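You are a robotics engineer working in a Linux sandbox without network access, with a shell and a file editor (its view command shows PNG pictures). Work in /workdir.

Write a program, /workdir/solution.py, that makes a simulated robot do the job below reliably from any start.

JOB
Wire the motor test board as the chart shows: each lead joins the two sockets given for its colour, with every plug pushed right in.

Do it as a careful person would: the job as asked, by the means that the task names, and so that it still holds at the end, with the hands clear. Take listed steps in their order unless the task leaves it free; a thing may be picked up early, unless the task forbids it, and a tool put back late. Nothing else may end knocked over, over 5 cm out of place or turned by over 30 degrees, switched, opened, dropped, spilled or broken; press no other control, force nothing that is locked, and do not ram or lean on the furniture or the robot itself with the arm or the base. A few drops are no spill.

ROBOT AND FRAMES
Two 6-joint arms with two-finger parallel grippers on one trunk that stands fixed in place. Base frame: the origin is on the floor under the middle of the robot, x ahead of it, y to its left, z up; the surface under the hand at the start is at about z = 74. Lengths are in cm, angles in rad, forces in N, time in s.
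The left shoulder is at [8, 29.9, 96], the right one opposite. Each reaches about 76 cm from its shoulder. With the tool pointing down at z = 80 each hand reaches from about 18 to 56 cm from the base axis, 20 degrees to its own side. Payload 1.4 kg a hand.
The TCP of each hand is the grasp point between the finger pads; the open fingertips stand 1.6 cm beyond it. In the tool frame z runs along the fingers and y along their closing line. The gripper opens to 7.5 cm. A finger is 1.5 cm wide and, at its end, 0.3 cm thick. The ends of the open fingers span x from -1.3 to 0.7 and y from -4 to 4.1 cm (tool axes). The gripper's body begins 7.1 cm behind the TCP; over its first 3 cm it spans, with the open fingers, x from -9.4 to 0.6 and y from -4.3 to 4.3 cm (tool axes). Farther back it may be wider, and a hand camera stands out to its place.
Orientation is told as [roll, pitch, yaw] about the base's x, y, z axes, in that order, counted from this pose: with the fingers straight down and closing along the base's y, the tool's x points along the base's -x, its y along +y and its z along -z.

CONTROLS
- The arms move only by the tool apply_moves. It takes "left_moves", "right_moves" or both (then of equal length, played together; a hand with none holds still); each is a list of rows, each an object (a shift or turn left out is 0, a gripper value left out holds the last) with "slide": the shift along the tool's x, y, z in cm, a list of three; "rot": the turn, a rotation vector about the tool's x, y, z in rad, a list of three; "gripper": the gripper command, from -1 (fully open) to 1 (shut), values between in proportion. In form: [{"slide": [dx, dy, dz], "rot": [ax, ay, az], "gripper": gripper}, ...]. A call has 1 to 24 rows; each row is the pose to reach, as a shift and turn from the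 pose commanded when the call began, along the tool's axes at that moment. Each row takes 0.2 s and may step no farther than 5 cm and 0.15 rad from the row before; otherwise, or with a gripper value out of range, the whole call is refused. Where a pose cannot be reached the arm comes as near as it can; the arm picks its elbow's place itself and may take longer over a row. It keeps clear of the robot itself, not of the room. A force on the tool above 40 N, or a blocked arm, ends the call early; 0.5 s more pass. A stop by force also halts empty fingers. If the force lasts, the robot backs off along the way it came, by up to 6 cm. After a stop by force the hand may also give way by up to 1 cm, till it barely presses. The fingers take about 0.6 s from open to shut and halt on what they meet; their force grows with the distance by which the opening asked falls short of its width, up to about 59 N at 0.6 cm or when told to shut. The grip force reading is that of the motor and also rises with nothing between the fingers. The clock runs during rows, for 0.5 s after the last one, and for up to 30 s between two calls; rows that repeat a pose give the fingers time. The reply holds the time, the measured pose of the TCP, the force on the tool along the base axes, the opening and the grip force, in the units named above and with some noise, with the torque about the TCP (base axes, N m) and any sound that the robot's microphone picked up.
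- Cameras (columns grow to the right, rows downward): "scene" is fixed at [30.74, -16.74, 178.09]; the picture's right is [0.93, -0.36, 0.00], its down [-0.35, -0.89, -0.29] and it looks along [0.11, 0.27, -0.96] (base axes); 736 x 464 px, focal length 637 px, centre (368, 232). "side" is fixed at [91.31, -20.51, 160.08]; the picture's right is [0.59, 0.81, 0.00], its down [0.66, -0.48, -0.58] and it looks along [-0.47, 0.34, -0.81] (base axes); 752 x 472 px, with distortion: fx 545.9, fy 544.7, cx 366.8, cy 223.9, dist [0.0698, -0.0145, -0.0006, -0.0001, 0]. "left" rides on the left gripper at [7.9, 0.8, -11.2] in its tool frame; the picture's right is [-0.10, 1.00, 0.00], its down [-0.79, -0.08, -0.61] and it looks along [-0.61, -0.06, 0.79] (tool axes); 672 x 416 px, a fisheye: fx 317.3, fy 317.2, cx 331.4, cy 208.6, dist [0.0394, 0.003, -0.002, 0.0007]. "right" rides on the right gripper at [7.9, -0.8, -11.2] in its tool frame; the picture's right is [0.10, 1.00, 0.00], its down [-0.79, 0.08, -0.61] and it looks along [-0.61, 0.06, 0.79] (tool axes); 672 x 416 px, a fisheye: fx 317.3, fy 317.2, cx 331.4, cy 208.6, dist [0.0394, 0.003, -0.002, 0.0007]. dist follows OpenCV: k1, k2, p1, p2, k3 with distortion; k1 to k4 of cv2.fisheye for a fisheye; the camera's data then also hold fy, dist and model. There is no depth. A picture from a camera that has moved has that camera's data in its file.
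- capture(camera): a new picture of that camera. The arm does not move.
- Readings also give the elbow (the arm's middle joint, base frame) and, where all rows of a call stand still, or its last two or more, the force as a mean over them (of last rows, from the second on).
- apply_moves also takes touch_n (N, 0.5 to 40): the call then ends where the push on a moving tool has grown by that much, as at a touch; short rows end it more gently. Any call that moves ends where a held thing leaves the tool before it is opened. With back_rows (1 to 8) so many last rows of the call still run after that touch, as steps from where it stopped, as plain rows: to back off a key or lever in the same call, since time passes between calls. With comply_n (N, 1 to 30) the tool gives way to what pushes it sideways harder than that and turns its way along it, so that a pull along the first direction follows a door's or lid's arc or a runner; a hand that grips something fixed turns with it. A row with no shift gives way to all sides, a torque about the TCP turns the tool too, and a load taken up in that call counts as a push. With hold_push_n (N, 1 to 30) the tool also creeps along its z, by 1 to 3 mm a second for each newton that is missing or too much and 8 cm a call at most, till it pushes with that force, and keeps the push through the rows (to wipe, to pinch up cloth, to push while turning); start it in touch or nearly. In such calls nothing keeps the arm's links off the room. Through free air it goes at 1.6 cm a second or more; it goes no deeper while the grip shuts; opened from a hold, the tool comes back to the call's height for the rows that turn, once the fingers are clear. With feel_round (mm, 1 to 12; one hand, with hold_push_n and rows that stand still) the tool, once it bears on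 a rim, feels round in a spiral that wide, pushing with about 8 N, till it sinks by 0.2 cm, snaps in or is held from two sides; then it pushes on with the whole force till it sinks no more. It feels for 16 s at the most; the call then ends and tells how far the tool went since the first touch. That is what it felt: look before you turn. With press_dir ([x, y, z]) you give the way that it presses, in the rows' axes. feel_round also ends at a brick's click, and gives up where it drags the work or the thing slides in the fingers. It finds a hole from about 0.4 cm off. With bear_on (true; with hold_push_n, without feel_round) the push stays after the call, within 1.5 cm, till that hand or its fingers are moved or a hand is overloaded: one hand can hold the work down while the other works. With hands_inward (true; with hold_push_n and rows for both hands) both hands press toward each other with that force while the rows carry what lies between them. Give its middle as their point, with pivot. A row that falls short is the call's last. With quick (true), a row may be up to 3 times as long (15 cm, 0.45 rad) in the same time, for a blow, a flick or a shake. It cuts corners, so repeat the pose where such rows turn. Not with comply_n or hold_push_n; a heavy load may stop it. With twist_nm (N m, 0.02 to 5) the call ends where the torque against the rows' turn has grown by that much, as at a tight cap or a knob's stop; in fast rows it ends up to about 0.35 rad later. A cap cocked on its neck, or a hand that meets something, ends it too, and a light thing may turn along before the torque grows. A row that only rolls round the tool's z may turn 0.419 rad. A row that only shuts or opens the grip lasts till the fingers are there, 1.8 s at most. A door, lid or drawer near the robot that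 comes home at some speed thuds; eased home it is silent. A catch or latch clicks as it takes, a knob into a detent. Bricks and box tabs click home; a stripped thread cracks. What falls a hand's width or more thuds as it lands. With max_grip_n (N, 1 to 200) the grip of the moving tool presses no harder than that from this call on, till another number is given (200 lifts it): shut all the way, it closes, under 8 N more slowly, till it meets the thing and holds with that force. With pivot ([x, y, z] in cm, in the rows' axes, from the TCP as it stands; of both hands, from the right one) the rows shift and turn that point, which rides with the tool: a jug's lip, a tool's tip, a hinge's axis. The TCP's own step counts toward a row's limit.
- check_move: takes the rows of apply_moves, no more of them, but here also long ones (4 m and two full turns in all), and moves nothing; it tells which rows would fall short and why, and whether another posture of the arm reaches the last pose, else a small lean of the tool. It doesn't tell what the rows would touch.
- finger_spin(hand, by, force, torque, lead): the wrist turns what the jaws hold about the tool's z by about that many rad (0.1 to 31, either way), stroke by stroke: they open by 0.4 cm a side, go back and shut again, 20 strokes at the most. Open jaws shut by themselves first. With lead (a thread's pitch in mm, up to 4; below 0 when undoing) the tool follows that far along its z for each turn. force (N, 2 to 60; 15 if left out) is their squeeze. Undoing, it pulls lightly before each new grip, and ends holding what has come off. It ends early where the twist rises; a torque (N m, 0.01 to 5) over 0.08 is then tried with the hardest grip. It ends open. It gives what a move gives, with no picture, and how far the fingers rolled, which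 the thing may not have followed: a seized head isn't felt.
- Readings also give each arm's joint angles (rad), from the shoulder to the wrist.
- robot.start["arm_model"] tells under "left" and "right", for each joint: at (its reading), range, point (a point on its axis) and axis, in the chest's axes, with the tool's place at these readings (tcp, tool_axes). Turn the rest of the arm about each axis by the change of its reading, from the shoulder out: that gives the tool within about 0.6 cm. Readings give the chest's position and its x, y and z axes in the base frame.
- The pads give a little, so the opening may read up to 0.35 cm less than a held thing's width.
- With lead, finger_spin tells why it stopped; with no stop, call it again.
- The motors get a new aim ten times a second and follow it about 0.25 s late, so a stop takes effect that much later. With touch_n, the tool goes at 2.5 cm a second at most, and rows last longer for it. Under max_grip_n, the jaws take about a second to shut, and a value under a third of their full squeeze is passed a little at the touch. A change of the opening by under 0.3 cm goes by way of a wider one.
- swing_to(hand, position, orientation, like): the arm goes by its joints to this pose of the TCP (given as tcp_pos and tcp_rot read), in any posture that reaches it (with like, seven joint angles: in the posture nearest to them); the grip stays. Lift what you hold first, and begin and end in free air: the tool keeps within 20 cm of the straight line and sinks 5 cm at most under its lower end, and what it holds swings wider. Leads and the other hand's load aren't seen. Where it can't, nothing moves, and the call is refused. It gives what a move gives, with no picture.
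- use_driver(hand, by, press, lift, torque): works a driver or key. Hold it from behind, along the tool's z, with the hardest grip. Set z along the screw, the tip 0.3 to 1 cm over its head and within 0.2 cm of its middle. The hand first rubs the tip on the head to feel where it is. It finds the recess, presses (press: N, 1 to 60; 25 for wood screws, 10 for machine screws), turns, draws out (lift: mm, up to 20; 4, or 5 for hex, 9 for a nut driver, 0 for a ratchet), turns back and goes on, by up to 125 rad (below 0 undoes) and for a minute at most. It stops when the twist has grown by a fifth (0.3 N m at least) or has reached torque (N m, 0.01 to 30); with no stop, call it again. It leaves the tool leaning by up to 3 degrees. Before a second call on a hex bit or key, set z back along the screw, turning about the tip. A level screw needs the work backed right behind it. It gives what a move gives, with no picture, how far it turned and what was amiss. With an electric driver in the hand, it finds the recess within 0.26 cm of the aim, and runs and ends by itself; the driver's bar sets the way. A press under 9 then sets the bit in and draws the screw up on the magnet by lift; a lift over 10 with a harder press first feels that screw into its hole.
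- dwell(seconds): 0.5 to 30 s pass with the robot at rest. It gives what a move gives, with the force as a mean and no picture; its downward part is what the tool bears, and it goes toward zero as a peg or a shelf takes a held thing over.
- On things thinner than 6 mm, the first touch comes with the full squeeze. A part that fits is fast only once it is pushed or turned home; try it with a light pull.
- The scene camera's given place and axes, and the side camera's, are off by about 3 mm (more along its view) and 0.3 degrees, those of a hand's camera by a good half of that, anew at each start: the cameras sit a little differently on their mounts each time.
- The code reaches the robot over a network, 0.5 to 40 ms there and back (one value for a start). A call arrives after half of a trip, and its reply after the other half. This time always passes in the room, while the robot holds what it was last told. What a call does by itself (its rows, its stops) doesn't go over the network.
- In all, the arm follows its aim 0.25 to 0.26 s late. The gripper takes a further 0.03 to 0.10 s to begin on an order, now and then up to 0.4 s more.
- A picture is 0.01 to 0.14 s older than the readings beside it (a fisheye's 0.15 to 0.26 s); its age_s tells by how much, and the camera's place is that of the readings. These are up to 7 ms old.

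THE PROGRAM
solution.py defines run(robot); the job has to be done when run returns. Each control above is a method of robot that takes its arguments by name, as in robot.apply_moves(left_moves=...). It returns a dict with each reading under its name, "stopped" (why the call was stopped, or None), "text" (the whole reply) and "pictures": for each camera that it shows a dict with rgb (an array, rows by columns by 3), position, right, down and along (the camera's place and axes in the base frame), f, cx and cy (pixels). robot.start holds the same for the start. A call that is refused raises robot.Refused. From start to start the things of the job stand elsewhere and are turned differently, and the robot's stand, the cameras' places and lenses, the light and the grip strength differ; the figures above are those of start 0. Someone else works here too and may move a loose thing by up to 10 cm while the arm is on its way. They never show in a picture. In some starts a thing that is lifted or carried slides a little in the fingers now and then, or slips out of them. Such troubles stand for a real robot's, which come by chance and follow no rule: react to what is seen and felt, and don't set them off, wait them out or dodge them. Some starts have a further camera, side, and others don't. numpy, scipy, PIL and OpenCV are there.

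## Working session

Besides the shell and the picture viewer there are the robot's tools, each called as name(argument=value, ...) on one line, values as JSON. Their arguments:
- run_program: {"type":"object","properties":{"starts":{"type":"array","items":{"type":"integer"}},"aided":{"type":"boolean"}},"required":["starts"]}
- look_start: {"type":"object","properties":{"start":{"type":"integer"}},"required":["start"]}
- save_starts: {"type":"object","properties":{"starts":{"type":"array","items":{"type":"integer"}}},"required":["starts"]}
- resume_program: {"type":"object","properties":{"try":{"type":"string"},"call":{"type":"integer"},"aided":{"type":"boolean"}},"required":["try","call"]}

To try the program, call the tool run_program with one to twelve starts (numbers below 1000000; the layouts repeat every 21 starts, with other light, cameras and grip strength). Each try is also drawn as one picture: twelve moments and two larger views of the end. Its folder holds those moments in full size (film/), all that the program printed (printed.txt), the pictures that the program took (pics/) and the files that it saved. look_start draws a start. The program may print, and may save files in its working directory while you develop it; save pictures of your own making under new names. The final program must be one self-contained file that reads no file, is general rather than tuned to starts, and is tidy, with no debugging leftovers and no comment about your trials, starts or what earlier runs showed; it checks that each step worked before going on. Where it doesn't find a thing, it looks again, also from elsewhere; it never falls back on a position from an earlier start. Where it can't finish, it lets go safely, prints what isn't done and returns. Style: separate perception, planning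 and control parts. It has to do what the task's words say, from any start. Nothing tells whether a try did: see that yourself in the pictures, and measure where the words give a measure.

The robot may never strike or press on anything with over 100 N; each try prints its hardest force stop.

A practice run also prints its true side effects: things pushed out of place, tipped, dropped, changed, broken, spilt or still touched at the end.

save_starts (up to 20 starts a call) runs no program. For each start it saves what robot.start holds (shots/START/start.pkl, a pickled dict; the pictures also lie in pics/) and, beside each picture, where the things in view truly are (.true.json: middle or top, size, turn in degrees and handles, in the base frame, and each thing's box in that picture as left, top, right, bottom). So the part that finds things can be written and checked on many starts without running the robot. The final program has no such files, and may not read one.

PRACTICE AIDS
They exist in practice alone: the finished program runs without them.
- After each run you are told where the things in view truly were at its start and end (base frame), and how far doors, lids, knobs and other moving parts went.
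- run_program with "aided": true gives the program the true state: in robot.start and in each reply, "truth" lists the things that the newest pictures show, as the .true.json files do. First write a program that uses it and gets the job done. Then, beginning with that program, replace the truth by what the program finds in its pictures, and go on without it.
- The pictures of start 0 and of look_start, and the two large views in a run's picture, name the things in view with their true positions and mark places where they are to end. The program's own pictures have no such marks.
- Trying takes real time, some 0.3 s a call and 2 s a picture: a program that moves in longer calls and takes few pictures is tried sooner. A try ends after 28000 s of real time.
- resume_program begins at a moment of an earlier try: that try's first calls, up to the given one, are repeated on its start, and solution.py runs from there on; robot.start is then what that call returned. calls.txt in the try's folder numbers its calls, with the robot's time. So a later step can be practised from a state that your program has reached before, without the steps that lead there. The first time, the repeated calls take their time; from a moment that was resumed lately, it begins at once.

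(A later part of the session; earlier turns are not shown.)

```bash
cd /workdir; cat src/10_geometry.py src/20_view.py src/21_board.py
```

```text
"""Wire the motor test board as its chart shows.

Each plug is taken from the bench with the hand leaning along it, stood upright, measured in the
fingers by both hand cameras, set over its socket by eye and pushed home under force control.
Lengths are in cm, angles in rad, forces in N.
"""
import copy
import itertools
from collections import Counter
from dataclasses import dataclass

import cv2
import numpy as np
from scipy import ndimage, sparse
from scipy.optimize import least_squares
from scipy.sparse import csgraph
from scipy.spatial.transform import Rotation

# ----------------------------------------------------------------------------------------------
# Geometry
# ----------------------------------------------------------------------------------------------

AHEAD, LEFT, UP = np.eye(3)
TOOL_DOWN = np.diag([-1.0, 1.0, -1.0])
HANDS = ("left", "right")
SIDE = {"left": 1.0, "right": -1.0}
OTHER = {"left": "right", "right": "left"}
DEG = np.pi / 180


def norm(v):
    return np.linalg.norm(v, axis=-1)


def unit(v):
    v = np.asarray(v, float)
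    return v / (norm(v)[..., None] + 1e-12)


def cross(a, b):
    a, b = np.asarray(a), np.asarray(b)
    return a[..., [1, 2, 0]] * b[..., [2, 0, 1]] - a[..., [2, 0, 1]] * b[..., [1, 2, 0]]


def turn(v):
    """Rotation matrix of a rotation vector."""
    return cv2.Rodrigues(np.asarray(v, float))[0]


def turn_of(R):
    """Rotation vector of a rotation matrix."""
    return Rotation.from_matrix(R).as_rotvec()


def heading(angle):
    return np.array([np.cos(angle), np.sin(angle), 0.0])


def orthonormal(M):
    u, _, vt = np.linalg.svd(np.asarray(M, float))
    return u @ vt


def tool_axes(z, x):
    """Axes with this z, and x as near as can be to the one given."""
    z = unit(z)
    x = unit(x - z * (x @ z))
    return np.array([x, cross(z, x), z]).T


class Pose:
    """A frame: its origin p and its axes, the columns of R."""

    def __init__(self, p, R):
        self.p, self.R = np.asarray(p, float), np.asarray(R, float)

    def __mul__(self, other):
        return Pose(self.p + self.R @ other.p, self.R @ other.R)

    def inv(self):
        return Pose(-self.R.T @ self.p, self.R.T)

    def out(self, points):
        """Points of this frame, told in the outer one."""
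        return np.asarray(points, float) @ self.R.T + self.p

    def into(self, points):
        """Points of the outer frame, told in this one."""
        return (np.asarray(points, float) - self.p) @ self.R

    def shifted(self, d):
        return Pose(self.p + d, self.R)

    def moved(self, twist):
        """Shifted by twist[:3] and turned about its own origin by twist[3:] (outer axes)."""
        return Pose(self.p + twist[:3], turn(twist[3:]) @ self.R)

    def twist_to(self, other):
        return np.r_[other.p - self.p, turn_of(other.R @ self.R.T)]


def box_distance(points, low, high):
    """Signed distance of points from a box."""
    d = np.maximum(np.asarray(low) - points, points - np.asarray(high))
    return norm(np.maximum(d, 0)) + np.minimum(d.max(axis=-1), 0)


# ----------------------------------------------------------------------------------------------
# The shapes of the things
# ----------------------------------------------------------------------------------------------

# Board frame: origin in the middle of the row of sockets, x to the back, y to the left, z up.
MODULES = ("FUSE", "BATTERY", "SWITCH", "MOTOR", "METER")
TERMINALS = (("IN", "OUT"), ("+", "-"), ("IN", "OUT"), ("+", "-"), ("+", "-"))
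MODULE_PITCH, SOCKET_GAP, PANEL_HEIGHT = 9.6, 4.2, 4.0
BENCH_Z = 74.0
SOCKET_NAMES = [f"{m} {t}" for m, pair in zip(MODULES, TERMINALS) for t in pair]
SOCKETS = np.array([[0, (2 - k) * MODULE_PITCH + s * SOCKET_GAP / 2, 0]
                    for k in range(5) for s in (1, -1)])
BOARD_SOLIDS = (
    ((-4.3, -24.7, -9), (10.3, 24.7, -2.8)),  # base plate
    ((-3.0, -23.5, -9), (9.0, 23.5, 0.0)),  # modules
    ((3.5, -23.0, -9), (9.0, 23.0, 2.5)),  # fuse, battery holder, lever, dial
    ((3.5, -13.5, -9), (9.0, -6.0, 4.5)),  # motor
    ((17.0, -40.0, -9), (50.0, 40.0, 40.0)),  # chart
)

BODY_LENGTH, BODY_WIDTH, PIN_LENGTH, SLEEVE_LENGTH = 3.0, 1.2, 1.6, 0.8
PIN_TIP = BODY_LENGTH / 2 + PIN_LENGTH  # from the middle of a plug's body
LYING_Z = BENCH_Z + BODY_WIDTH / 2
CABLE_LENGTH = 33.0

FULL_OPENING = 7.5
CAMERA_IN_TOOL = np.array([7.9, 0.0, -11.2])
CAMERA_DIP = 52.3 * DEG  # of its view, under the level, with the tool straight down
# Cuts through a finger: tool z, least x, greatest x, thickness.
FINGER_CUTS = np.array([[1.45, -0.5, 0.7, 0.3], [0.0, -1.8, 0.7, 0.6], [-2.0, -3.5, 0.7, 1.15],
                        [-3.7, -5.0, 0.7, 1.8], [-4.9, -7.0, 0.7, 2.25], [-5.6, -9.3, 0.7, 2.55],
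                        [-7.0, -9.4, 0.7, 2.55]])
HAND_BODY = np.array(list(itertools.product((-9.4, -4.4, 0.7), (-4.5, 0, 4.5), (-7.1, -10.0))))
HAND_MOTOR = np.array([(-4.4 + 3.3 * np.cos(a), 3.3 * np.sin(a), z)
                       for a in np.arange(6) * np.pi / 3 for z in (-10, -17)])
HAND_CAMERA = np.vstack([CAMERA_IN_TOOL + 2.0 * np.vstack([np.eye(3), -np.eye(3)]), (1.0, 0, -12.0)])


def finger_points(opening, side):
    """Corners of the cuts through one finger, in the tool frame."""
    return np.array([[x, side * (opening / 2 + y), z] for z, x0, x1, thick in FINGER_CUTS
                     for x in (x0, x1) for y in (0, thick)])


def hand_pieces(opening):
    """The corners of convex pieces that make up a hand, in the tool frame."""
    fingers = [finger_points(opening, side) for side in (1, -1)]
    return [finger[i:i + 8] for finger in fingers for i in range(0, len(finger) - 4, 4)] \
        + [HAND_BODY, HAND_MOTOR, HAND_CAMERA]


def hand_points(opening):
    return np.vstack([finger_points(opening, 1), finger_points(opening, -1), HAND_BODY, HAND_MOTOR,
                      HAND_CAMERA])


# ----------------------------------------------------------------------------------------------
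# Perception: cameras
# ----------------------------------------------------------------------------------------------

class View:
    """A picture with its camera's pose and lens."""

    _ray_tables = {}

    def __init__(self, picture):
        axes = np.array([picture["right"], picture["down"], picture["along"]]).T
        self.pose = Pose(picture["position"], orthonormal(axes))
        self.focal = np.array([picture["f"], picture.get("fy", picture["f"])])
        self.centre = np.array([picture["cx"], picture["cy"]])
        self.fisheye = picture.get("model") == "fisheye"
        self.dist = np.array(picture.get("dist", np.zeros(5)), float)
        self.rgb = np.ascontiguousarray(picture["rgb"])
        self.hidden = np.zeros(self.rgb.shape[:2], bool)  # where the robot is in the way

    def at(self, pose):
        view = copy.copy(self)
        view.pose = pose
        return view

    def project(self, points):
        x, y, z = np.moveaxis(self.pose.into(points), -1, 0)
        k = self.dist
        if self.fisheye:
            r = np.hypot(x, y) + 1e-9
            t = np.minimum(np.arctan2(r, z), 1.7)
            s = t * t
            gain = t * (1 + s * (k[0] + s * (k[1] + s * (k[2] + s * k[3])))) / r
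            return np.stack([x * gain, y * gain], -1) * self.focal + self.centre
        z = np.maximum(z, 1e-3)
        x, y = x / z, y / z
        s = np.minimum(x * x + y * y, 1.5)
        gain = 1 + s * (k[0] + s * (k[1] + s * k[4]))
        return np.stack([x * gain + 2 * k[2] * x * y + k[3] * (s + 2 * x * x),
                         y * gain + 2 * k[3] * x * y + k[2] * (s + 2 * y * y)],
                        -1) * self.focal + self.centre

    def rays(self, pixels):
        m = np.asarray(pixels, float).reshape(-1, 1, 2)
        K = np.array([[self.focal[0], 0, self.centre[0]], [0, self.focal[1], self.centre[1]],
                      [0, 0, 1]])
        flat = (cv2.fisheye.undistortPoints if self.fisheye else cv2.undistortPoints)(m, K, self.dist)
        return unit(np.c_[flat[:, 0], np.ones(len(m))]) @ self.pose.R.T

    def fine_rays(self):
        """The rays through a grid twice as fine as the pixels, in the camera's axes."""
        key = (*self.focal, *self.centre)
        if key not in self._ray_tables:
            height, width = self.rgb.shape[:2]
            grid = np.dstack(np.meshgrid(np.arange(2 * width), np.arange(2 * height))) / 2 - 0.25
            rays = self.rays(grid) @ self.pose.R
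            self._ray_tables[key] = rays.reshape(2 * height, 2 * width, 3).astype(np.float32)
        return self._ray_tables[key]

    def hide(self, corners, margin=3):
        """Mark the convex body with these corners as being in the way."""
        corners = np.asarray(corners)
        pairs = corners[:, None] + (corners - corners[:, None]) * np.array([0, 0.25, 0.5])[:, None, None, None]
        ahead = pairs.reshape(-1, 3)[self.pose.into(pairs.reshape(-1, 3))[:, 2] > 0.3]
        if len(ahead):
            hull = cv2.convexHull(np.clip(self.project(ahead), -3000, 3000).astype(np.int32))
            cover = self.hidden.astype(np.uint8)
            cv2.fillConvexPoly(cover, hull, 1)
            cv2.polylines(cover, [hull], True, 1, 2 * margin)
            self.hidden = cover > 0

    def on_level(self, pixels, z):
        rays = self.rays(pixels)
        return self.pose.p + rays * ((z - self.pose.p[2]) / rays[:, 2:])

    def sample(self, points, image=None):
        """The picture (or an image of its size) at a two-dimensional array of points."""
        uv = self.project(points).astype(np.float32)
        return cv2.remap(self.rgb if image is None else image, uv, None, cv2.INTER_LINEAR)


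# ----------------------------------------------------------------------------------------------
# Perception: the board
# ----------------------------------------------------------------------------------------------

PAINTS = ((210, 205, 172), (50, 49, 47), (163, 163, 161), (80, 110, 140), (225, 148, 40))
LETTER_WIDTHS = {"E": 0.667, "F": 0.611, "I": 0.278, "M": 0.833, "O": 0.778, "S": 0.667,
                 "T": 0.611, "W": 0.944, "Y": 0.667, "+": 0.55, "-": 0.5}
SKETCH_STEP, SKETCH_CORNER = 0.05, np.array([4.5, 25.0])  # cm a pixel; the back left corner


def draw_word(canvas, word, x, y, size, room, ink):
    """Bold capitals, centred on a point of the board; size and room in cm."""
    widths = np.array([LETTER_WIDTHS.get(letter, 0.722) for letter in word])
    size = min(size, room / widths.sum())
    left = y + size * widths.sum() / 2
    for letter, width in zip(word, widths * size):
        glyph = np.zeros((220, 220), np.uint8)
        cv2.putText(glyph, letter, (30, 170), cv2.FONT_HERSHEY_SIMPLEX, 5, 255, 24)
        u, v, w, h = cv2.boundingRect(glyph)
        margin = size * (0.06 if letter in "BEFHINMRU" else 0.025)
        low, high = {"+": (-0.23, 0.27), "-": (0.04, 0.26)}.get(letter, (-0.36, 0.36))
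        v0, u0 = np.round((SKETCH_CORNER - (x + high * size, left - margin)) / SKETCH_STEP).astype(int)
        v1, u1 = np.round((SKETCH_CORNER - (x + low * size, left - width + margin)) / SKETCH_STEP).astype(int)
        cover = cv2.resize(glyph[v:v + h, u:u + w], (u1 - u0, v1 - v0), interpolation=cv2.INTER_AREA)
        canvas[v0:v1, u0:u1] += (cover[..., None] / 255) * (ink - canvas[v0:v1, u0:u1])
        left -= width


def sketch_board():
    """The modules' tops from above: red, green, blue and where that much is known."""
    x, y = np.meshgrid(SKETCH_CORNER[0] - SKETCH_STEP * (np.arange(170) + 0.5),
                       SKETCH_CORNER[1] - SKETCH_STEP * (np.arange(1000) + 0.5), indexing="ij")
    canvas, known = np.full(x.shape + (3,), 55.0), np.zeros(x.shape)
    for k, (name, marks, paint) in enumerate(zip(MODULES, TERMINALS, PAINTS)):
        middle = SOCKETS[2 * k:2 * k + 2, 1].mean()
        top = (np.abs(y - middle) < 4.2) & (x > -3.0)
        canvas[top], known[top & (x < 3.8)] = paint, 255
        ink = np.full(3, 25.0 if paint[0] > 200 else 240.0)
        draw_word(canvas, name, 2.82, middle, 1.8, 7.1, ink)
        for socket, mark, ring in zip(SOCKETS[2 * k:], marks, ((180, 55, 50), (40, 40, 38))):
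            draw_word(canvas, mark, -1.82, socket[1], 1.8 if mark.isalpha() else 2.3, 2.9, ink)
            radius = np.hypot(x, y - socket[1])
            for limit, colour in ((0.76, (225, 220, 210)), (0.65, ring), (0.2, (20, 18, 18))):
                canvas[radius < limit] = colour
    return cv2.GaussianBlur(np.dstack([canvas, known]).astype(np.float32), (0, 0), 1.0)


class BoardEye:
    """Matches a sketch of the board to pictures."""

    # Patches of the sketch: x, y and their half sizes.
    WHOLE = [(0.4, y, 3.4, 4.2) for y in SOCKETS[:, 1].reshape(5, 2).mean(1)]
    FINE = ([(0, y, 1.05, 1.2) for y in SOCKETS[:, 1]] + [(-1.85, y, 0.9, 1.7) for y in SOCKETS[:, 1]]
            + [(2.8, y + d, 0.95, 1.35) for _, y, _, _ in WHOLE for d in (2.4, 0, -2.4)])

    def __init__(self):
        self.sketch = sketch_board()

    def _draw(self, view, board):
        """The sketch as this camera would see it."""
        camera = board.inv() * view.pose
        rays = view.fine_rays() @ camera.R.T.astype(np.float32)
        reach = np.float32(camera.p[2]) / np.maximum(-rays[..., 2:], 1e-4)
        spots = (np.float32(SKETCH_CORNER - camera.p[:2]) - rays[..., :2] * reach) / SKETCH_STEP - 0.5
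        drawn = cv2.remap(self.sketch, np.clip(spots[..., ::-1], -9, 9999), None, cv2.INTER_LINEAR)
        drawn = cv2.resize(drawn, view.rgb.shape[1::-1], interpolation=cv2.INTER_AREA)
        known = ((drawn[..., 3] > 250) & ~view.hidden).astype(np.float32)
        return cv2.GaussianBlur(np.ascontiguousarray(drawn[..., :3]), (0, 0), 0.7), known

    def _match(self, view, board, patches, radius, least):
        """Board points of the patches that are found within a radius (pixels), and their pixels."""
        drawn, known = self._draw(view, board)
        photo = cv2.copyMakeBorder(view.rgb.astype(np.float32), *[radius] * 4, cv2.BORDER_REPLICATE)
        points, pixels = [], []
        for x, y, dx, dy in patches:
            outline = view.project(board.out([(x + a * dx, y + b * dy, 0) for a, b in
                                              ((1, 1), (1, -1), (-1, -1), (-1, 1))]))
            u0, v0 = np.maximum(np.floor(outline.min(0)), 0).astype(int)
            u1, v1 = np.minimum(np.ceil(outline.max(0)) + 1, view.rgb.shape[1::-1]).astype(int)
            if min(u1 - u0, v1 - v0) < 4:
                continue
            mask = np.zeros((v1 - v0, u1 - u0), np.float32)
            cv2.fillConvexPoly(mask, np.round(outline - (u0, v0)).astype(np.int32), 1.0)
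            mask *= known[v0:v1, u0:u1]
            if mask.sum() < max(40, 0.5 * cv2.contourArea(outline.astype(np.float32))):
                continue
            scores = np.nan_to_num(cv2.matchTemplate(
                photo[v0:v1 + 2 * radius, u0:u1 + 2 * radius], drawn[v0:v1, u0:u1],
                cv2.TM_CCOEFF_NORMED, mask=mask), nan=0, posinf=0, neginf=0)
            shift = peak_of(scores, least)
            if shift is not None:
                points.append((x, y, 0))
                pixels.append(view.project(board.out(points[-1])) + shift - radius)
        return np.reshape(points, (-1, 3)), np.reshape(pixels, (-1, 2))

    def locate(self, view):
        """The board's pose from a picture of all of it, and how many patches bear it out."""
        x, y = np.meshgrid(np.arange(75, 25, -0.25), np.arange(55, -55, -0.25), indexing="ij")
        small = cv2.resize(self.sketch[15:150, :, :3], None, fx=0.2, fy=0.2, interpolation=cv2.INTER_AREA)
        best, board = -1, None
        for yaw in np.arange(-24, 25, 2) * DEG:
            frame = Pose((BENCH_Z + PANEL_HEIGHT) * UP, turn(yaw * UP))
            flat = view.sample(frame.out(np.dstack([x, y, 0 * x]))).astype(np.float32)
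            _, score, _, (u, v) = cv2.minMaxLoc(cv2.matchTemplate(flat, small, cv2.TM_CCOEFF_NORMED))
            if score > best:
                corner = np.r_[SKETCH_CORNER - (15 * SKETCH_STEP + 0.125, 0.125), 0]
                best, board = score, frame * Pose(np.array([x[v, u], y[v, u], 0]) - corner, np.eye(3))
        for radius in (5, 3):
            points, pixels = self._match(view, board, self.FINE, radius, 0.5)
            if len(points) < 8:
                return board, 0
            fit = least_squares(lambda d: (view.project(board.moved(np.r_[d[:2], 0, 0, 0, d[2]]).out(points))
                                           - pixels).ravel(), np.zeros(3), loss="cauchy")
            board = board.moved(np.r_[fit.x[:2], 0, 0, 0, fit.x[2]])
        return board, int((norm(fit.fun.reshape(-1, 2)) < 1.2).sum())

    def agree(self, views):
        """The board's pose from several views: the mean of those that are near the best."""
        found = [self.locate(view) for view in views]
        best = max(found, key=lambda item: item[1])[0]
        twists = np.array([best.twist_to(board) for board, _ in found])
        weights = np.array([support + 0.1 for _, support in found]) * (norm(twists[:, :3]) < 3)
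        return best.moved(weights @ twists / weights.sum())

    def fix(self, view, board, doubt):
        """The view with its camera where the board shows it to be, or None. The doubt scales how
        far that may be from where it is thought to be."""
        spread = np.array([0.4] * 3 + [0.015] * 3) * doubt
        twist, seen = np.zeros(6), view
        stages = ((self.WHOLE, int(14 * doubt), 0.4, 3.0), (self.FINE, 7, 0.55, 0.8), (self.FINE, 3, 0.55, 0.35))
        for patches, radius, least, noise in stages:
            points, pixels = self._match(seen, board, patches, radius, least)
            if not len(points):
                continue

            def errors(d):
                e = (view.at(view.pose.moved(d)).project(board.out(points)) - pixels) / noise
                size = norm(e)[:, None] + 1e-9
                return np.r_[(e * np.sqrt(4 * np.log1p(size ** 2 / 4)) / size).ravel(), d / spread]
            fit = least_squares(errors, twist, x_scale=spread)
            twist, seen = fit.x, view.at(view.pose.moved(fit.x))
        good = norm(seen.project(board.out(points)) - pixels) < 1.0
        seen.dev = (points, pixels, good)  #DEV
        return seen if good.sum() >= (7 if doubt > 1 else 4) and np.ptp(points[good, 0]) > 1 else None


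def peak_of(scores, least):
    """Column and row of the best score, to a part of a pixel; None if it is poor or at the rim."""
    _, best, _, (u, v) = cv2.minMaxLoc(scores)
    if best < least or not (0 < u < scores.shape[1] - 1 and 0 < v < scores.shape[0] - 1):
        return None
    return np.array([at + 0.5 * (a - c) / (a - 2 * b + c - 1e-9)
                     for at, (a, b, c) in ((u, scores[v, u - 1:u + 2]), (v, scores[v - 1:v + 2, u]))])
```

```bash
cd /workdir; cat src/22_plugs.py src/23_outline.py src/24_leads.py
```

```text
# ----------------------------------------------------------------------------------------------
# Perception: plugs
# ----------------------------------------------------------------------------------------------

# For each coloured lead: hue, its tolerance (degrees) and the saturation at which it begins.
HUES = {"red": (4, 15, 0.2), "yellow": (54, 13, 0.3), "green": (130, 45, 0.13), "blue": (224, 17, 0.15)}
COLOURS = (*HUES, "black")


def ramp(x, low, high):
    return np.clip((x - low) / (high - low), 0, 1)


@dataclass
class Plug:
    """A plug: the middle of its body, the way its pin points, and how well the pictures match."""
    colour: str
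    centre: np.ndarray
    axis: np.ndarray
    score: float = 0.0

    @property
    def tip(self):
        return self.centre + PIN_TIP * self.axis

    @property
    def tail(self):
        return self.centre - (BODY_LENGTH / 2 + SLEEVE_LENGTH) * self.axis

    def corners(self):
        """Of a box round its body, then of one round its pin and its sleeve."""
        frame = Pose(self.centre, tool_axes(self.axis, LEFT + 0.01 * AHEAD))
        signs = np.array(list(itertools.product((1, -1), repeat=3)))
        return (frame.out(signs * (BODY_WIDTH, BODY_WIDTH, BODY_LENGTH) / 2), frame.out(signs * (0.2, 0.2, PIN_TIP)))

    def seen_from(self, frame):
        return Plug(self.colour, frame.into(self.centre), self.axis @ frame.R, self.score)

    def carried_by(self, frame):
        return Plug(self.colour, frame.out(self.centre), frame.R @ self.axis, self.score)


class Evidence:
    """For each pixel of a view, how much it looks like each lead and like a bright pin (0 to 1)."""

    def __init__(self, view, distance):
        self.view, self.maps, self._votes = view, {}, {}
        scale = view.focal[0] / distance  # pixels a cm
        rgb = view.rgb.astype(np.float32)
        hue, saturation, value = cv2.split(cv2.cvtColor(rgb, cv2.COLOR_RGB2HSV))
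        chroma, coloured = saturation * value, 0
        near = np.ones((2 * int(0.35 * scale) + 1,) * 2)
        for colour, (middle, width, least) in HUES.items():
            like = np.exp(-(((hue - middle + 180) % 360 - 180) / width) ** 4) \
                * ramp(chroma / (value + 12), least, least + 0.15)
            strength = like * chroma
            self.maps[colour] = ramp(strength / (cv2.dilate(strength, near) + 6), 0.15, 0.7)
            coloured = np.maximum(coloured, like)
        plain = 1 - cv2.dilate(coloured, np.ones((3, 3)))
        ratio = self._against_ground(rgb, plain * ~view.hidden, scale)
        lighter, cooler = ratio.mean(axis=2), cv2.GaussianBlur(ratio[..., 2] - ratio[..., 0], (0, 0), 0.7)
        self.maps["black"] = np.maximum(ramp(-lighter, 0.08, 0.45), ramp(cooler, 0.04, 0.12)) * plain
        self.maps["pin"] = ramp(lighter, 0.05, 0.45) * plain

    @staticmethod
    def _against_ground(rgb, usable, scale):
        """The logarithm of each pixel over the ground round it."""
        size, level = rgb.shape[1::-1], np.log(rgb + 8)
        weight = usable
        for layer, tolerance in ((level.mean(axis=2) - 4.2, 0.15), (level[..., 2] - level[..., 0], 0.08)):
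            coded = np.clip(128 + 80 * layer[::4, ::4], 0, 255).astype(np.uint8)
            usual = (cv2.resize(cv2.medianBlur(coded, 2 * int(scale) + 1), size) - 127.5) / 80
            weight = weight * np.exp(-((layer - usual) / tolerance) ** 2)
        weight = (weight + 1e-3).astype(np.float32)[..., None]
        small = cv2.resize(np.dstack([level * weight, weight]), None, fx=0.25, fy=0.25, interpolation=cv2.INTER_AREA)
        ground = cv2.resize(cv2.GaussianBlur(small, (0, 0), 0.4 * scale), size)
        return level - ground[..., :3] / ground[..., 3:]

    def votes(self, colour):
        """Three layers: for (0.5) or against (-0.5) the lead, the same for a pin, and in view."""
        if colour not in self._votes:
            layers = np.dstack([self.maps[colour] - 0.5, self.maps["pin"] - 0.5, np.ones_like(self.maps["pin"])])
            self._votes[colour] = (layers * ~self.view.hidden[..., None]).astype(np.float32)
        return self._votes[colour]


def edge_weights(outline, blur, where):
    """Weights just inside (adding up to 1) and just outside (to -1) of a signed distance's zero."""
    w = -outline * np.exp(-0.5 * (outline / blur) ** 2) * where
    return np.where(w > 0, w / w[w > 0].sum(), -w / w[w < 0].sum()).astype(np.float32)


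def plug_parts(along, across):
    """Weights over a plug's picture for its two sides, front, shoulders, tail and pin."""
    end, off = BODY_LENGTH / 2, np.abs(across)
    flank, within = off - BODY_WIDTH / 2 - 0.05, np.abs(along) < end - 0.1
    return np.array([
        edge_weights(flank, 0.3, within & (across > 0.15)),
        edge_weights(flank, 0.3, within & (across < -0.15)),
        edge_weights(along - end, 0.4, off < 0.6),
        edge_weights(-along - end, 0.35, (off > 0.4) & (off < 0.65)),
        edge_weights(off - np.interp(along, (-2.6, -1.5), (0.26, 0.45)), 0.3, (along < -1.7) & (along > -3.5)),
        edge_weights(off - 0.24, 0.25, (along > end + 0.3) & (along < PIN_TIP))])


class PlugEye:
    """Finds plugs and fits their poses to several views at once."""

    ALONG, ACROSS = np.arange(-3.4, 3.3, 0.2), np.arange(-1.4, 1.41, 0.175)
    SHARES = np.array([0.22, 0.22, 0.22, 0.08, 0.13, 0.13])  # of the parts, in a plug's score
    STEP = 0.2  # cm a pixel, of the plan in which plugs are sought

    def __init__(self):
        self.parts = plug_parts(*np.meshgrid(self.ALONG, self.ACROSS, indexing="ij")).reshape(6, -1).T
        u, v = np.meshgrid(*[np.arange(-19, 20) * self.STEP] * 2, indexing="ij")
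        self.yaws = np.arange(32) * np.pi / 16
        self.filters = [plug_parts(u * np.cos(a) + v * np.sin(a), v * np.cos(a) - u * np.sin(a))
                        * self.SHARES[:, None, None].astype(np.float32) for a in self.yaws]

    def scores(self, evidence, colour, centres, axes):
        """For each pose and part, how well one view bears it out (1 at best) and how much of it is
        in view."""
        view = evidence.view
        sight = unit(centres - view.pose.p)
        side = cross(axes, sight)
        slant = np.minimum(np.abs((axes * sight).sum(1)) / (norm(side) + 1e-6), 1.5)
        along = self.ALONG + 0.5 * slant[:, None] * np.interp(
            self.ALONG, (-2.6, -1.5, 1.5, 3.1), (0, -1, 1, 0))
        spine = view.project(centres[:, None] + along[..., None] * axes[:, None])
        rib = (view.project(centres + 0.5 * unit(side)) - view.project(centres - 0.5 * unit(side)))
        uv = (spine[:, :, None] + self.ACROSS[:, None] * rib[:, None, None]).reshape(len(centres), -1, 2)
        votes = cv2.remap(evidence.votes(colour), uv.astype(np.float32), None, cv2.INTER_LINEAR)
        return (np.c_[votes[..., 0] @ self.parts[:, :5], votes[..., 1] @ self.parts[:, 5]],
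                votes[..., 2] @ np.abs(self.parts) / 2)

    def _joint(self, evidences, colour, centres, axes):
        """Sharper views count for more."""
        total, seen = 0, 0
        for evidence in evidences:
            weight = min(evidence.view.focal[0] / norm(centres[0] - evidence.view.pose.p), 16) ** 2
            score, part = self.scores(evidence, colour, centres, axes)
            total, seen = total + weight * score, seen + weight * part
        return total, seen

    def fit(self, evidences, colour, poses_of, spread, cost=None, rounds=9, tries=90):
        """The best plug among those that poses_of makes of small numbers, of about this spread."""
        random = np.random.default_rng(0)
        middle, scatter = np.zeros(len(spread)), np.diag(np.square(spread, dtype=float))
        scale = max(self._joint(evidences, colour, *poses_of(middle[None]))[1][0] @ self.SHARES, 30.0)
        for _ in range(rounds):
            trials = random.multivariate_normal(middle, scatter, tries)
            centres, axes = poses_of(trials)
            value = self._joint(evidences, colour, centres, axes)[0] @ self.SHARES / scale
            value = value - (cost(centres, axes) if cost else 0)
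            best = trials[np.argsort(-value)[:tries // 6]]
            middle, scatter = best.mean(0), 0.3 * scatter + 0.9 * np.cov(best.T)
        centres, axes = poses_of(middle[None])
        total, seen = self._joint(evidences, colour, centres, axes)
        parts = total[0] / np.maximum(seen[0], 30.0)
        plug = Plug(colour, centres[0], axes[0], float(parts @ self.SHARES + parts[[0, 1, 2, 4]].min()) / 2)
        plug.parts = parts  #DEV
        return plug

    def refine(self, evidences, plug, reach=0.25, rise=0.25):
        """A loose plug's pose near a guess; where the views leave it open, it lies level and low."""
        side = unit(cross(UP, plug.axis))

        def poses_of(x):
            return plug.centre + x[:, :3], unit(plug.axis + x[:, 3:4] * side + x[:, 4:] * cross(plug.axis, side))

        def cost(centres, axes):
            lift = centres[:, 2] - LYING_Z
            sunk = np.maximum(np.abs(axes[:, 2]) * BODY_LENGTH / 2 - lift, 0)
            return 0.04 * np.minimum(np.abs(lift), 1) + 0.15 * np.abs(axes[:, 2]) + 0.5 * sunk
        return self.fit(evidences, plug.colour, poses_of, [reach, reach, rise, 0.12, 0.4 * rise], cost)

    def plan(self, evidences, colour, points):
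        """The views' mean votes at a grid of points."""
        total = sum(evidence.view.sample(points, evidence.votes(colour))
                    * (evidence.view.focal[0] / norm(points - evidence.view.pose.p)[..., None]) ** 2
                    for evidence in evidences)
        return (total[..., :2] / np.maximum(total[..., 2:], 10)).astype(np.float32)

    def search(self, evidences, colour, frame, low, high, count):
        """The likeliest plugs in a rectangle of a level frame, at its height."""
        x, y = np.meshgrid(np.arange(low[0], high[0], self.STEP), np.arange(low[1], high[1], self.STEP),
                           indexing="ij")
        points = frame.out(np.dstack([x, y, 0 * x]))
        plan = self.plan(evidences, colour, points)
        responses = np.array([cv2.filter2D(plan[..., 0], -1, f[:5].sum(0)) + cv2.filter2D(plan[..., 1], -1, f[5])
                              for f in self.filters])
        best, found = responses.max(axis=0), []
        for _ in range(count):
            i, j = np.unravel_index(best.argmax(), best.shape)
            if best[i, j] < 0.17:
                break
            axis = frame.R @ heading(self.yaws[responses[:, i, j].argmax()])
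            found.append(max((self.refine(evidences, Plug(colour, points[i, j], way)) for way in (axis, -axis)),
                             key=lambda plug: plug.score))
            best[norm(points - points[i, j]) < 2.2] = 0
        found.sort(key=lambda plug: -plug.score)
        return [plug for i, plug in enumerate(found)
                if plug.score > 0.25 and all(norm(plug.centre - other.centre) > 2.0 for other in found[:i])]


# ----------------------------------------------------------------------------------------------
# Perception: a plug's outline, for one that is held or stands in a socket
# ----------------------------------------------------------------------------------------------

def outline(sight):
    """Stretches of a plug's outline, as seen along this line of its own frame (x along the pin, y and
    z through the flats): their ends, and their outward normals."""
    rounding, stretches = 0.12, []
    core = np.array([BODY_LENGTH, BODY_WIDTH, BODY_WIDTH]) / 2 - rounding
    for edge, half, pieces in zip(np.eye(3), core, (3, 2, 2)):
        for normal in np.outer((1, -1), unit(cross(edge, sight))):
            middle = np.sign(normal) * core * (1 - edge) + rounding * normal
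            marks = middle + np.outer(np.linspace(-half, half, pieces + 1), edge)
            stretches += [(a, b, normal) for a, b in zip(marks, marks[1:])]
    side, slant = unit(cross(AHEAD, sight)), sight[0] / norm(sight[1:])
    root, collar = BODY_LENGTH / 2 + 0.1 + 0.6 * max(slant, 0), BODY_LENGTH / 2 + 0.1 - 0.6 * min(slant, 0)
    for normal in (side, -side):
        marks = np.outer(np.linspace(root, PIN_TIP - 0.15, 3), AHEAD) + 0.2 * normal
        stretches += [(a, b, normal) for a, b in zip(marks, marks[1:])]
        stretches.append((0.31 * normal - collar * AHEAD,
                          0.24 * normal - (BODY_LENGTH / 2 + SLEEVE_LENGTH) * AHEAD, normal))
    forward = unit(AHEAD - sight * sight[0])
    tip = (PIN_TIP - 0.2) * AHEAD + 0.18 * forward
    return np.array(stretches + [(tip - 0.12 * side, tip + 0.12 * side, forward)])


class OutlineView:
    """Tells how well a view shows edges along the outline of a plug near a given frame."""

    SAMPLES = 5

    def __init__(self, view, frame):
        self.view = view
        a, b, normals = outline(unit(-frame.into(view.pose.p))).transpose(1, 0, 2)
        self.points = a[:, None] + (b - a)[:, None] * ((np.arange(self.SAMPLES) + 0.5) / self.SAMPLES)[:, None]
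        first, last, beside = (view.project(frame.out(p)) for p in (a, b, a + 0.1 * normals))
        across = unit((last - first) @ [[0, 1], [-1, 0]])
        self.normals = (across * np.sign(((beside - first) * across).sum(1))[:, None]).astype(np.float32)
        self.weights = norm(last - first)
        self.level = np.log(view.rgb.astype(np.float32) + 20)
        self.visible = cv2.blur((~view.hidden).astype(np.float32), (3, 3))
        self._slopes = {}

    def slopes(self, blur):
        if blur not in self._slopes:
            smooth = cv2.GaussianBlur(self.level, (0, 0), blur)
            self._slopes[blur] = [cv2.Sobel(smooth, -1, *way) * (self.visible * np.hypot(blur, 0.8) / 3.2)[..., None]
                                  for way in ((1, 0), (0, 1))]
        return self._slopes[blur]

    def strengths(self, origins, axes, blur):
        """For each pose and stretch, how clear an edge there is (0 to 1)."""
        points = origins[:, None] + self.points.reshape(-1, 3) @ axes.transpose(0, 2, 1)
        uv = self.view.project(points).astype(np.float32)
        dx, dy = (cv2.remap(slope, uv, None, cv2.INTER_LINEAR).reshape(len(uv), -1, self.SAMPLES, 3).mean(2)
                  for slope in self.slopes(blur))
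        nx, ny = self.normals.T[..., None]
        step = np.maximum(norm(dx * nx + dy * ny) - 0.5 * norm(dx * ny - dy * nx), 0)
        return step / (step + 0.5)

    def extent(self, frame):
        """How much of the outline is in view, in pixels; no less than half of it."""
        in_view = self.view.sample(frame.out(self.points), self.visible).mean(1)
        return max(in_view @ self.weights, self.weights.sum() / 2)


def fit_outline(views, guess, tool, spread):
    """The pose of a plug whose flats lie along a tool's y. The guess is told in the tool's frame; the
    spread is how far off it may be, along the plug, across the fingers' gap and along it (cm), and in
    pitch and yaw."""
    frame = tool * Pose(guess.centre, np.roll(tool_axes(guess.axis, LEFT), 1, axis=1))
    eyes, spread = [OutlineView(view, frame) for view in views], np.array(spread)
    scale = [eye.extent(frame) for eye in eyes]

    def poses_of(x):
        R = Rotation.from_rotvec(np.c_[0 * x[:, 0], x[:, 3:]]).as_matrix()
        return frame.out(x[:, :3] + 1.2 * (AHEAD - R[..., 0])), frame.R @ R

    def matches(x, blur):
        return np.array([eye.strengths(*poses_of(x), blur) @ eye.weights / s for eye, s in zip(eyes, scale)])
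    random = np.random.default_rng(0)
    best = np.zeros((1, 5))
    for step, blur, count in ((1, 2.0, 3000), (0.4, 2.0, 900), (0.25, 1.3, 900), (0.15, 1.3, 600), (0.1, 0.7, 600),
                              (0.06, 0.7, 400), (0.03, 0.7, 400), (0.015, 0.7, 400)):
        trials = np.vstack([best, best[random.integers(len(best), size=count)]
                            + random.normal(size=(count, 5)) * spread * step])
        value = matches(trials, blur).mean(0) - 0.015 * np.log1p((trials / spread) ** 2).sum(1)
        best = trials[np.argsort(-value)[:count // 25]]
    (origin,), (axes,) = poses_of(best[:1])
    scores = [(eye.strengths(origin[None], axes[None], 0.7) @ eye.weights)[0] / eye.extent(Pose(origin, axes))
              for eye in eyes]
    plug = Plug(guess.colour, origin, axes[:, 0], float(min(scores)))
    plug.parts, plug.dev = np.array(scores), (eyes, Pose(origin, axes))  #DEV
    return plug


# ----------------------------------------------------------------------------------------------
# Perception: leads
# ----------------------------------------------------------------------------------------------

@dataclass
class Lead:
    """A lead on the bench: its plugs (the left one first), points along it from one to the other,
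    and how clearly its colour shows at each of them. One plug may be all that was found of it."""
    plugs: list
    line: np.ndarray
    showing: np.ndarray

    def balls(self):
        """Centres and radii of balls that fill it."""
        along = np.r_[np.linspace(-1.0, 1.0, 5), -1.9, 1.9, 2.4, 2.9]
        ends = [np.c_[plug.centre + np.outer(along, plug.axis), np.where(np.abs(along) < 1.5, 0.62, 0.25)]
                for plug in self.plugs]
        return np.vstack(ends + [np.c_[self.line[:, :2], np.tile((BENCH_Z + 0.2, 0.2), (len(self.line), 1))]])

    def lies_under(self, other):
        return bool(self.passes_under(other))

    def pull_to_free(self, end, others):
        """How far one plug has to be drawn for the other to have come out from under these leads."""
        places = [i for other in others if other is not self for i in self.passes_under(other)]
        return max((norm(self.line[i] - self.plugs[-1 - end].centre) for i in places), default=0.0)

    def passes_under(self, other):
        """The points at which the two cross and this is the one whose colour breaks off."""
        gaps, places = norm(self.line[:, None] - other.line), []
        runs, count = ndimage.label(gaps.min(1) < 0.6)
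        for run in ndimage.find_objects(runs, count):
            ends = self.line[[max(run[0].start - 1, 0), min(run[0].stop, len(self.line) - 1)]]
            nearest = np.clip(norm(ends[:, None] - other.line).argmin(1), 2, len(other.line) - 3)
            sides = cross(other.line[nearest + 2] - other.line[nearest - 2], ends - other.line[nearest])[:, 2]
            if sides.prod() < 0 and self.showing[run].min() < other.showing[gaps[run].min(0) < 0.6].min():
                places.append(run[0].start)
        return places


class LeadEye:
    """Finds leads on the bench: two plugs of a colour with the right length of cable between them."""

    LOW, HIGH = (-36, -46), (-3, 36)  # of the stretch of bench that is searched, in the board frame

    def __init__(self, board):
        self.plug_eye = PlugEye()
        self.frame = Pose(np.r_[board.p[:2], LYING_Z + 0.1], board.R)
        x, y = np.meshgrid(*map(np.arange, self.LOW, self.HIGH, [PlugEye.STEP] * 2), indexing="ij")
        self.grid = self.frame.out(np.dstack([x, y, 0 * x - 0.35]))
        cells = np.arange(x.size).reshape(x.shape)
        links = [(cells[:-1], cells[1:]), (cells[:, :-1], cells[:, 1:]), (cells[:-1, :-1], cells[1:, 1:]),
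                 (cells[:-1, 1:], cells[1:, :-1])]
        self.links = np.hstack([(a.ravel(), b.ravel()) for a, b in links])

    def _cell(self, point):
        return int(norm((self.grid - point)[..., :2]).argmin())

    def find(self, evidences, colour):
        """The lead of this colour, or None."""
        plugs = self.plug_eye.search(evidences, colour, self.frame, self.LOW, self.HIGH, 7 if colour == "black" else 4)
        note_plugs("found", plugs)  #DEV
        shows = self.plug_eye.plan(evidences, colour, self.grid)[..., 0] + 0.5
        points, toll = self.grid.reshape(-1, 3), 1 + 8 * (1 - shows.ravel()) ** 2
        a, b = self.links
        graph = sparse.csr_matrix(((toll[a] + toll[b]) * norm(points[a] - points[b]), (a, b)), (len(toll),) * 2)
        tails, best, lead = [self._cell(plug.tail) for plug in plugs], 1.3, None
        for i, first in enumerate(plugs[:-1]):
            before = csgraph.dijkstra(graph, False, tails[i], return_predecessors=True)[1]
            for j, second in enumerate(plugs[i + 1:], i + 1):
                path = [tails[j]]
                while before[path[-1]] >= 0:
                    path.append(before[path[-1]])
                cable = ndimage.uniform_filter1d(points[path], 5, axis=0, mode="nearest")
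                length = norm(np.diff(cable, axis=0)).sum()
                score = (first.score + second.score + shows.ravel()[path].mean()
                         - 0.15 * max(abs(length - CABLE_LENGTH) - 1.5, 0))
                if score > best:
                    best, lead = score, self._lead([second, first], cable, shows)
                    lead.dev = (score, length)  #DEV
        if not lead and plugs and plugs[0].score > 0.55:
            return self._lead(plugs[:1], np.zeros((0, 3)), shows)
        return lead

    def _lead(self, plugs, cable, shows):
        ends = [plug.centre + np.outer(np.arange(1.2, -2.3, -0.2), plug.axis) for plug in plugs]
        line = np.vstack([ends[0], cable] + [end[::-1] for end in ends[1:]]) * (1, 1, 0) + BENCH_Z * UP
        showing = ndimage.map_coordinates(shows, ((self.frame.into(line)[:, :2] - self.LOW) / PlugEye.STEP).T, order=1)
        if plugs[0].colour == "black":  # it never shows well next to a colour; that colour has to tell
            showing[:] = 0.5
        return Lead(sorted(plugs, key=lambda plug: -self.frame.into(plug.centre)[1]), line, showing)

    def find_again(self, view, plug):
        """A lying plug in a view from close by: about where it was, else some way off; or None."""
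        evidence = Evidence(view, norm(plug.centre - view.pose.p))
        found = self._close_fit(evidence, plug)
        if not found:
            frame = Pose(np.r_[plug.centre[:2], LYING_Z], np.eye(3))
            fits = [self._close_fit(evidence, guess)
                    for guess in self.plug_eye.search([evidence], plug.colour, frame, (-12, -12), (12, 12), 5)]
            found = max((fit for fit in fits if fit and fit.score > 0.42), key=lambda fit: fit.score, default=None)
        return found

    def _close_fit(self, evidence, guess):
        if guess.colour == "black":  # its shadow is as dark as itself, but has no sharp edge
            view, tool = evidence.view.at(evidence.view.pose), Pose(guess.centre, tool_axes(-UP, guess.axis))
            coloured = ndimage.binary_opening(np.max([evidence.maps[colour] for colour in HUES], axis=0) > 0.5)
            view.hidden = view.hidden | ndimage.binary_dilation(coloured, iterations=4)
            plug = fit_outline([view], guess.seen_from(tool), tool, (0.5, 0.5, 0.08, 0.04, 0.08))
            plug.score *= not view.sample(plug.centre[None, None], coloured.astype(np.uint8)).any()
        else:
            plug = self.plug_eye.refine([evidence], guess, 0.5, 0.08)
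        note_plugs("close", [plug])  #DEV
        return plug if plug.score > 0.36 and norm(plug.centre - guess.centre) < 2.2 else None
```

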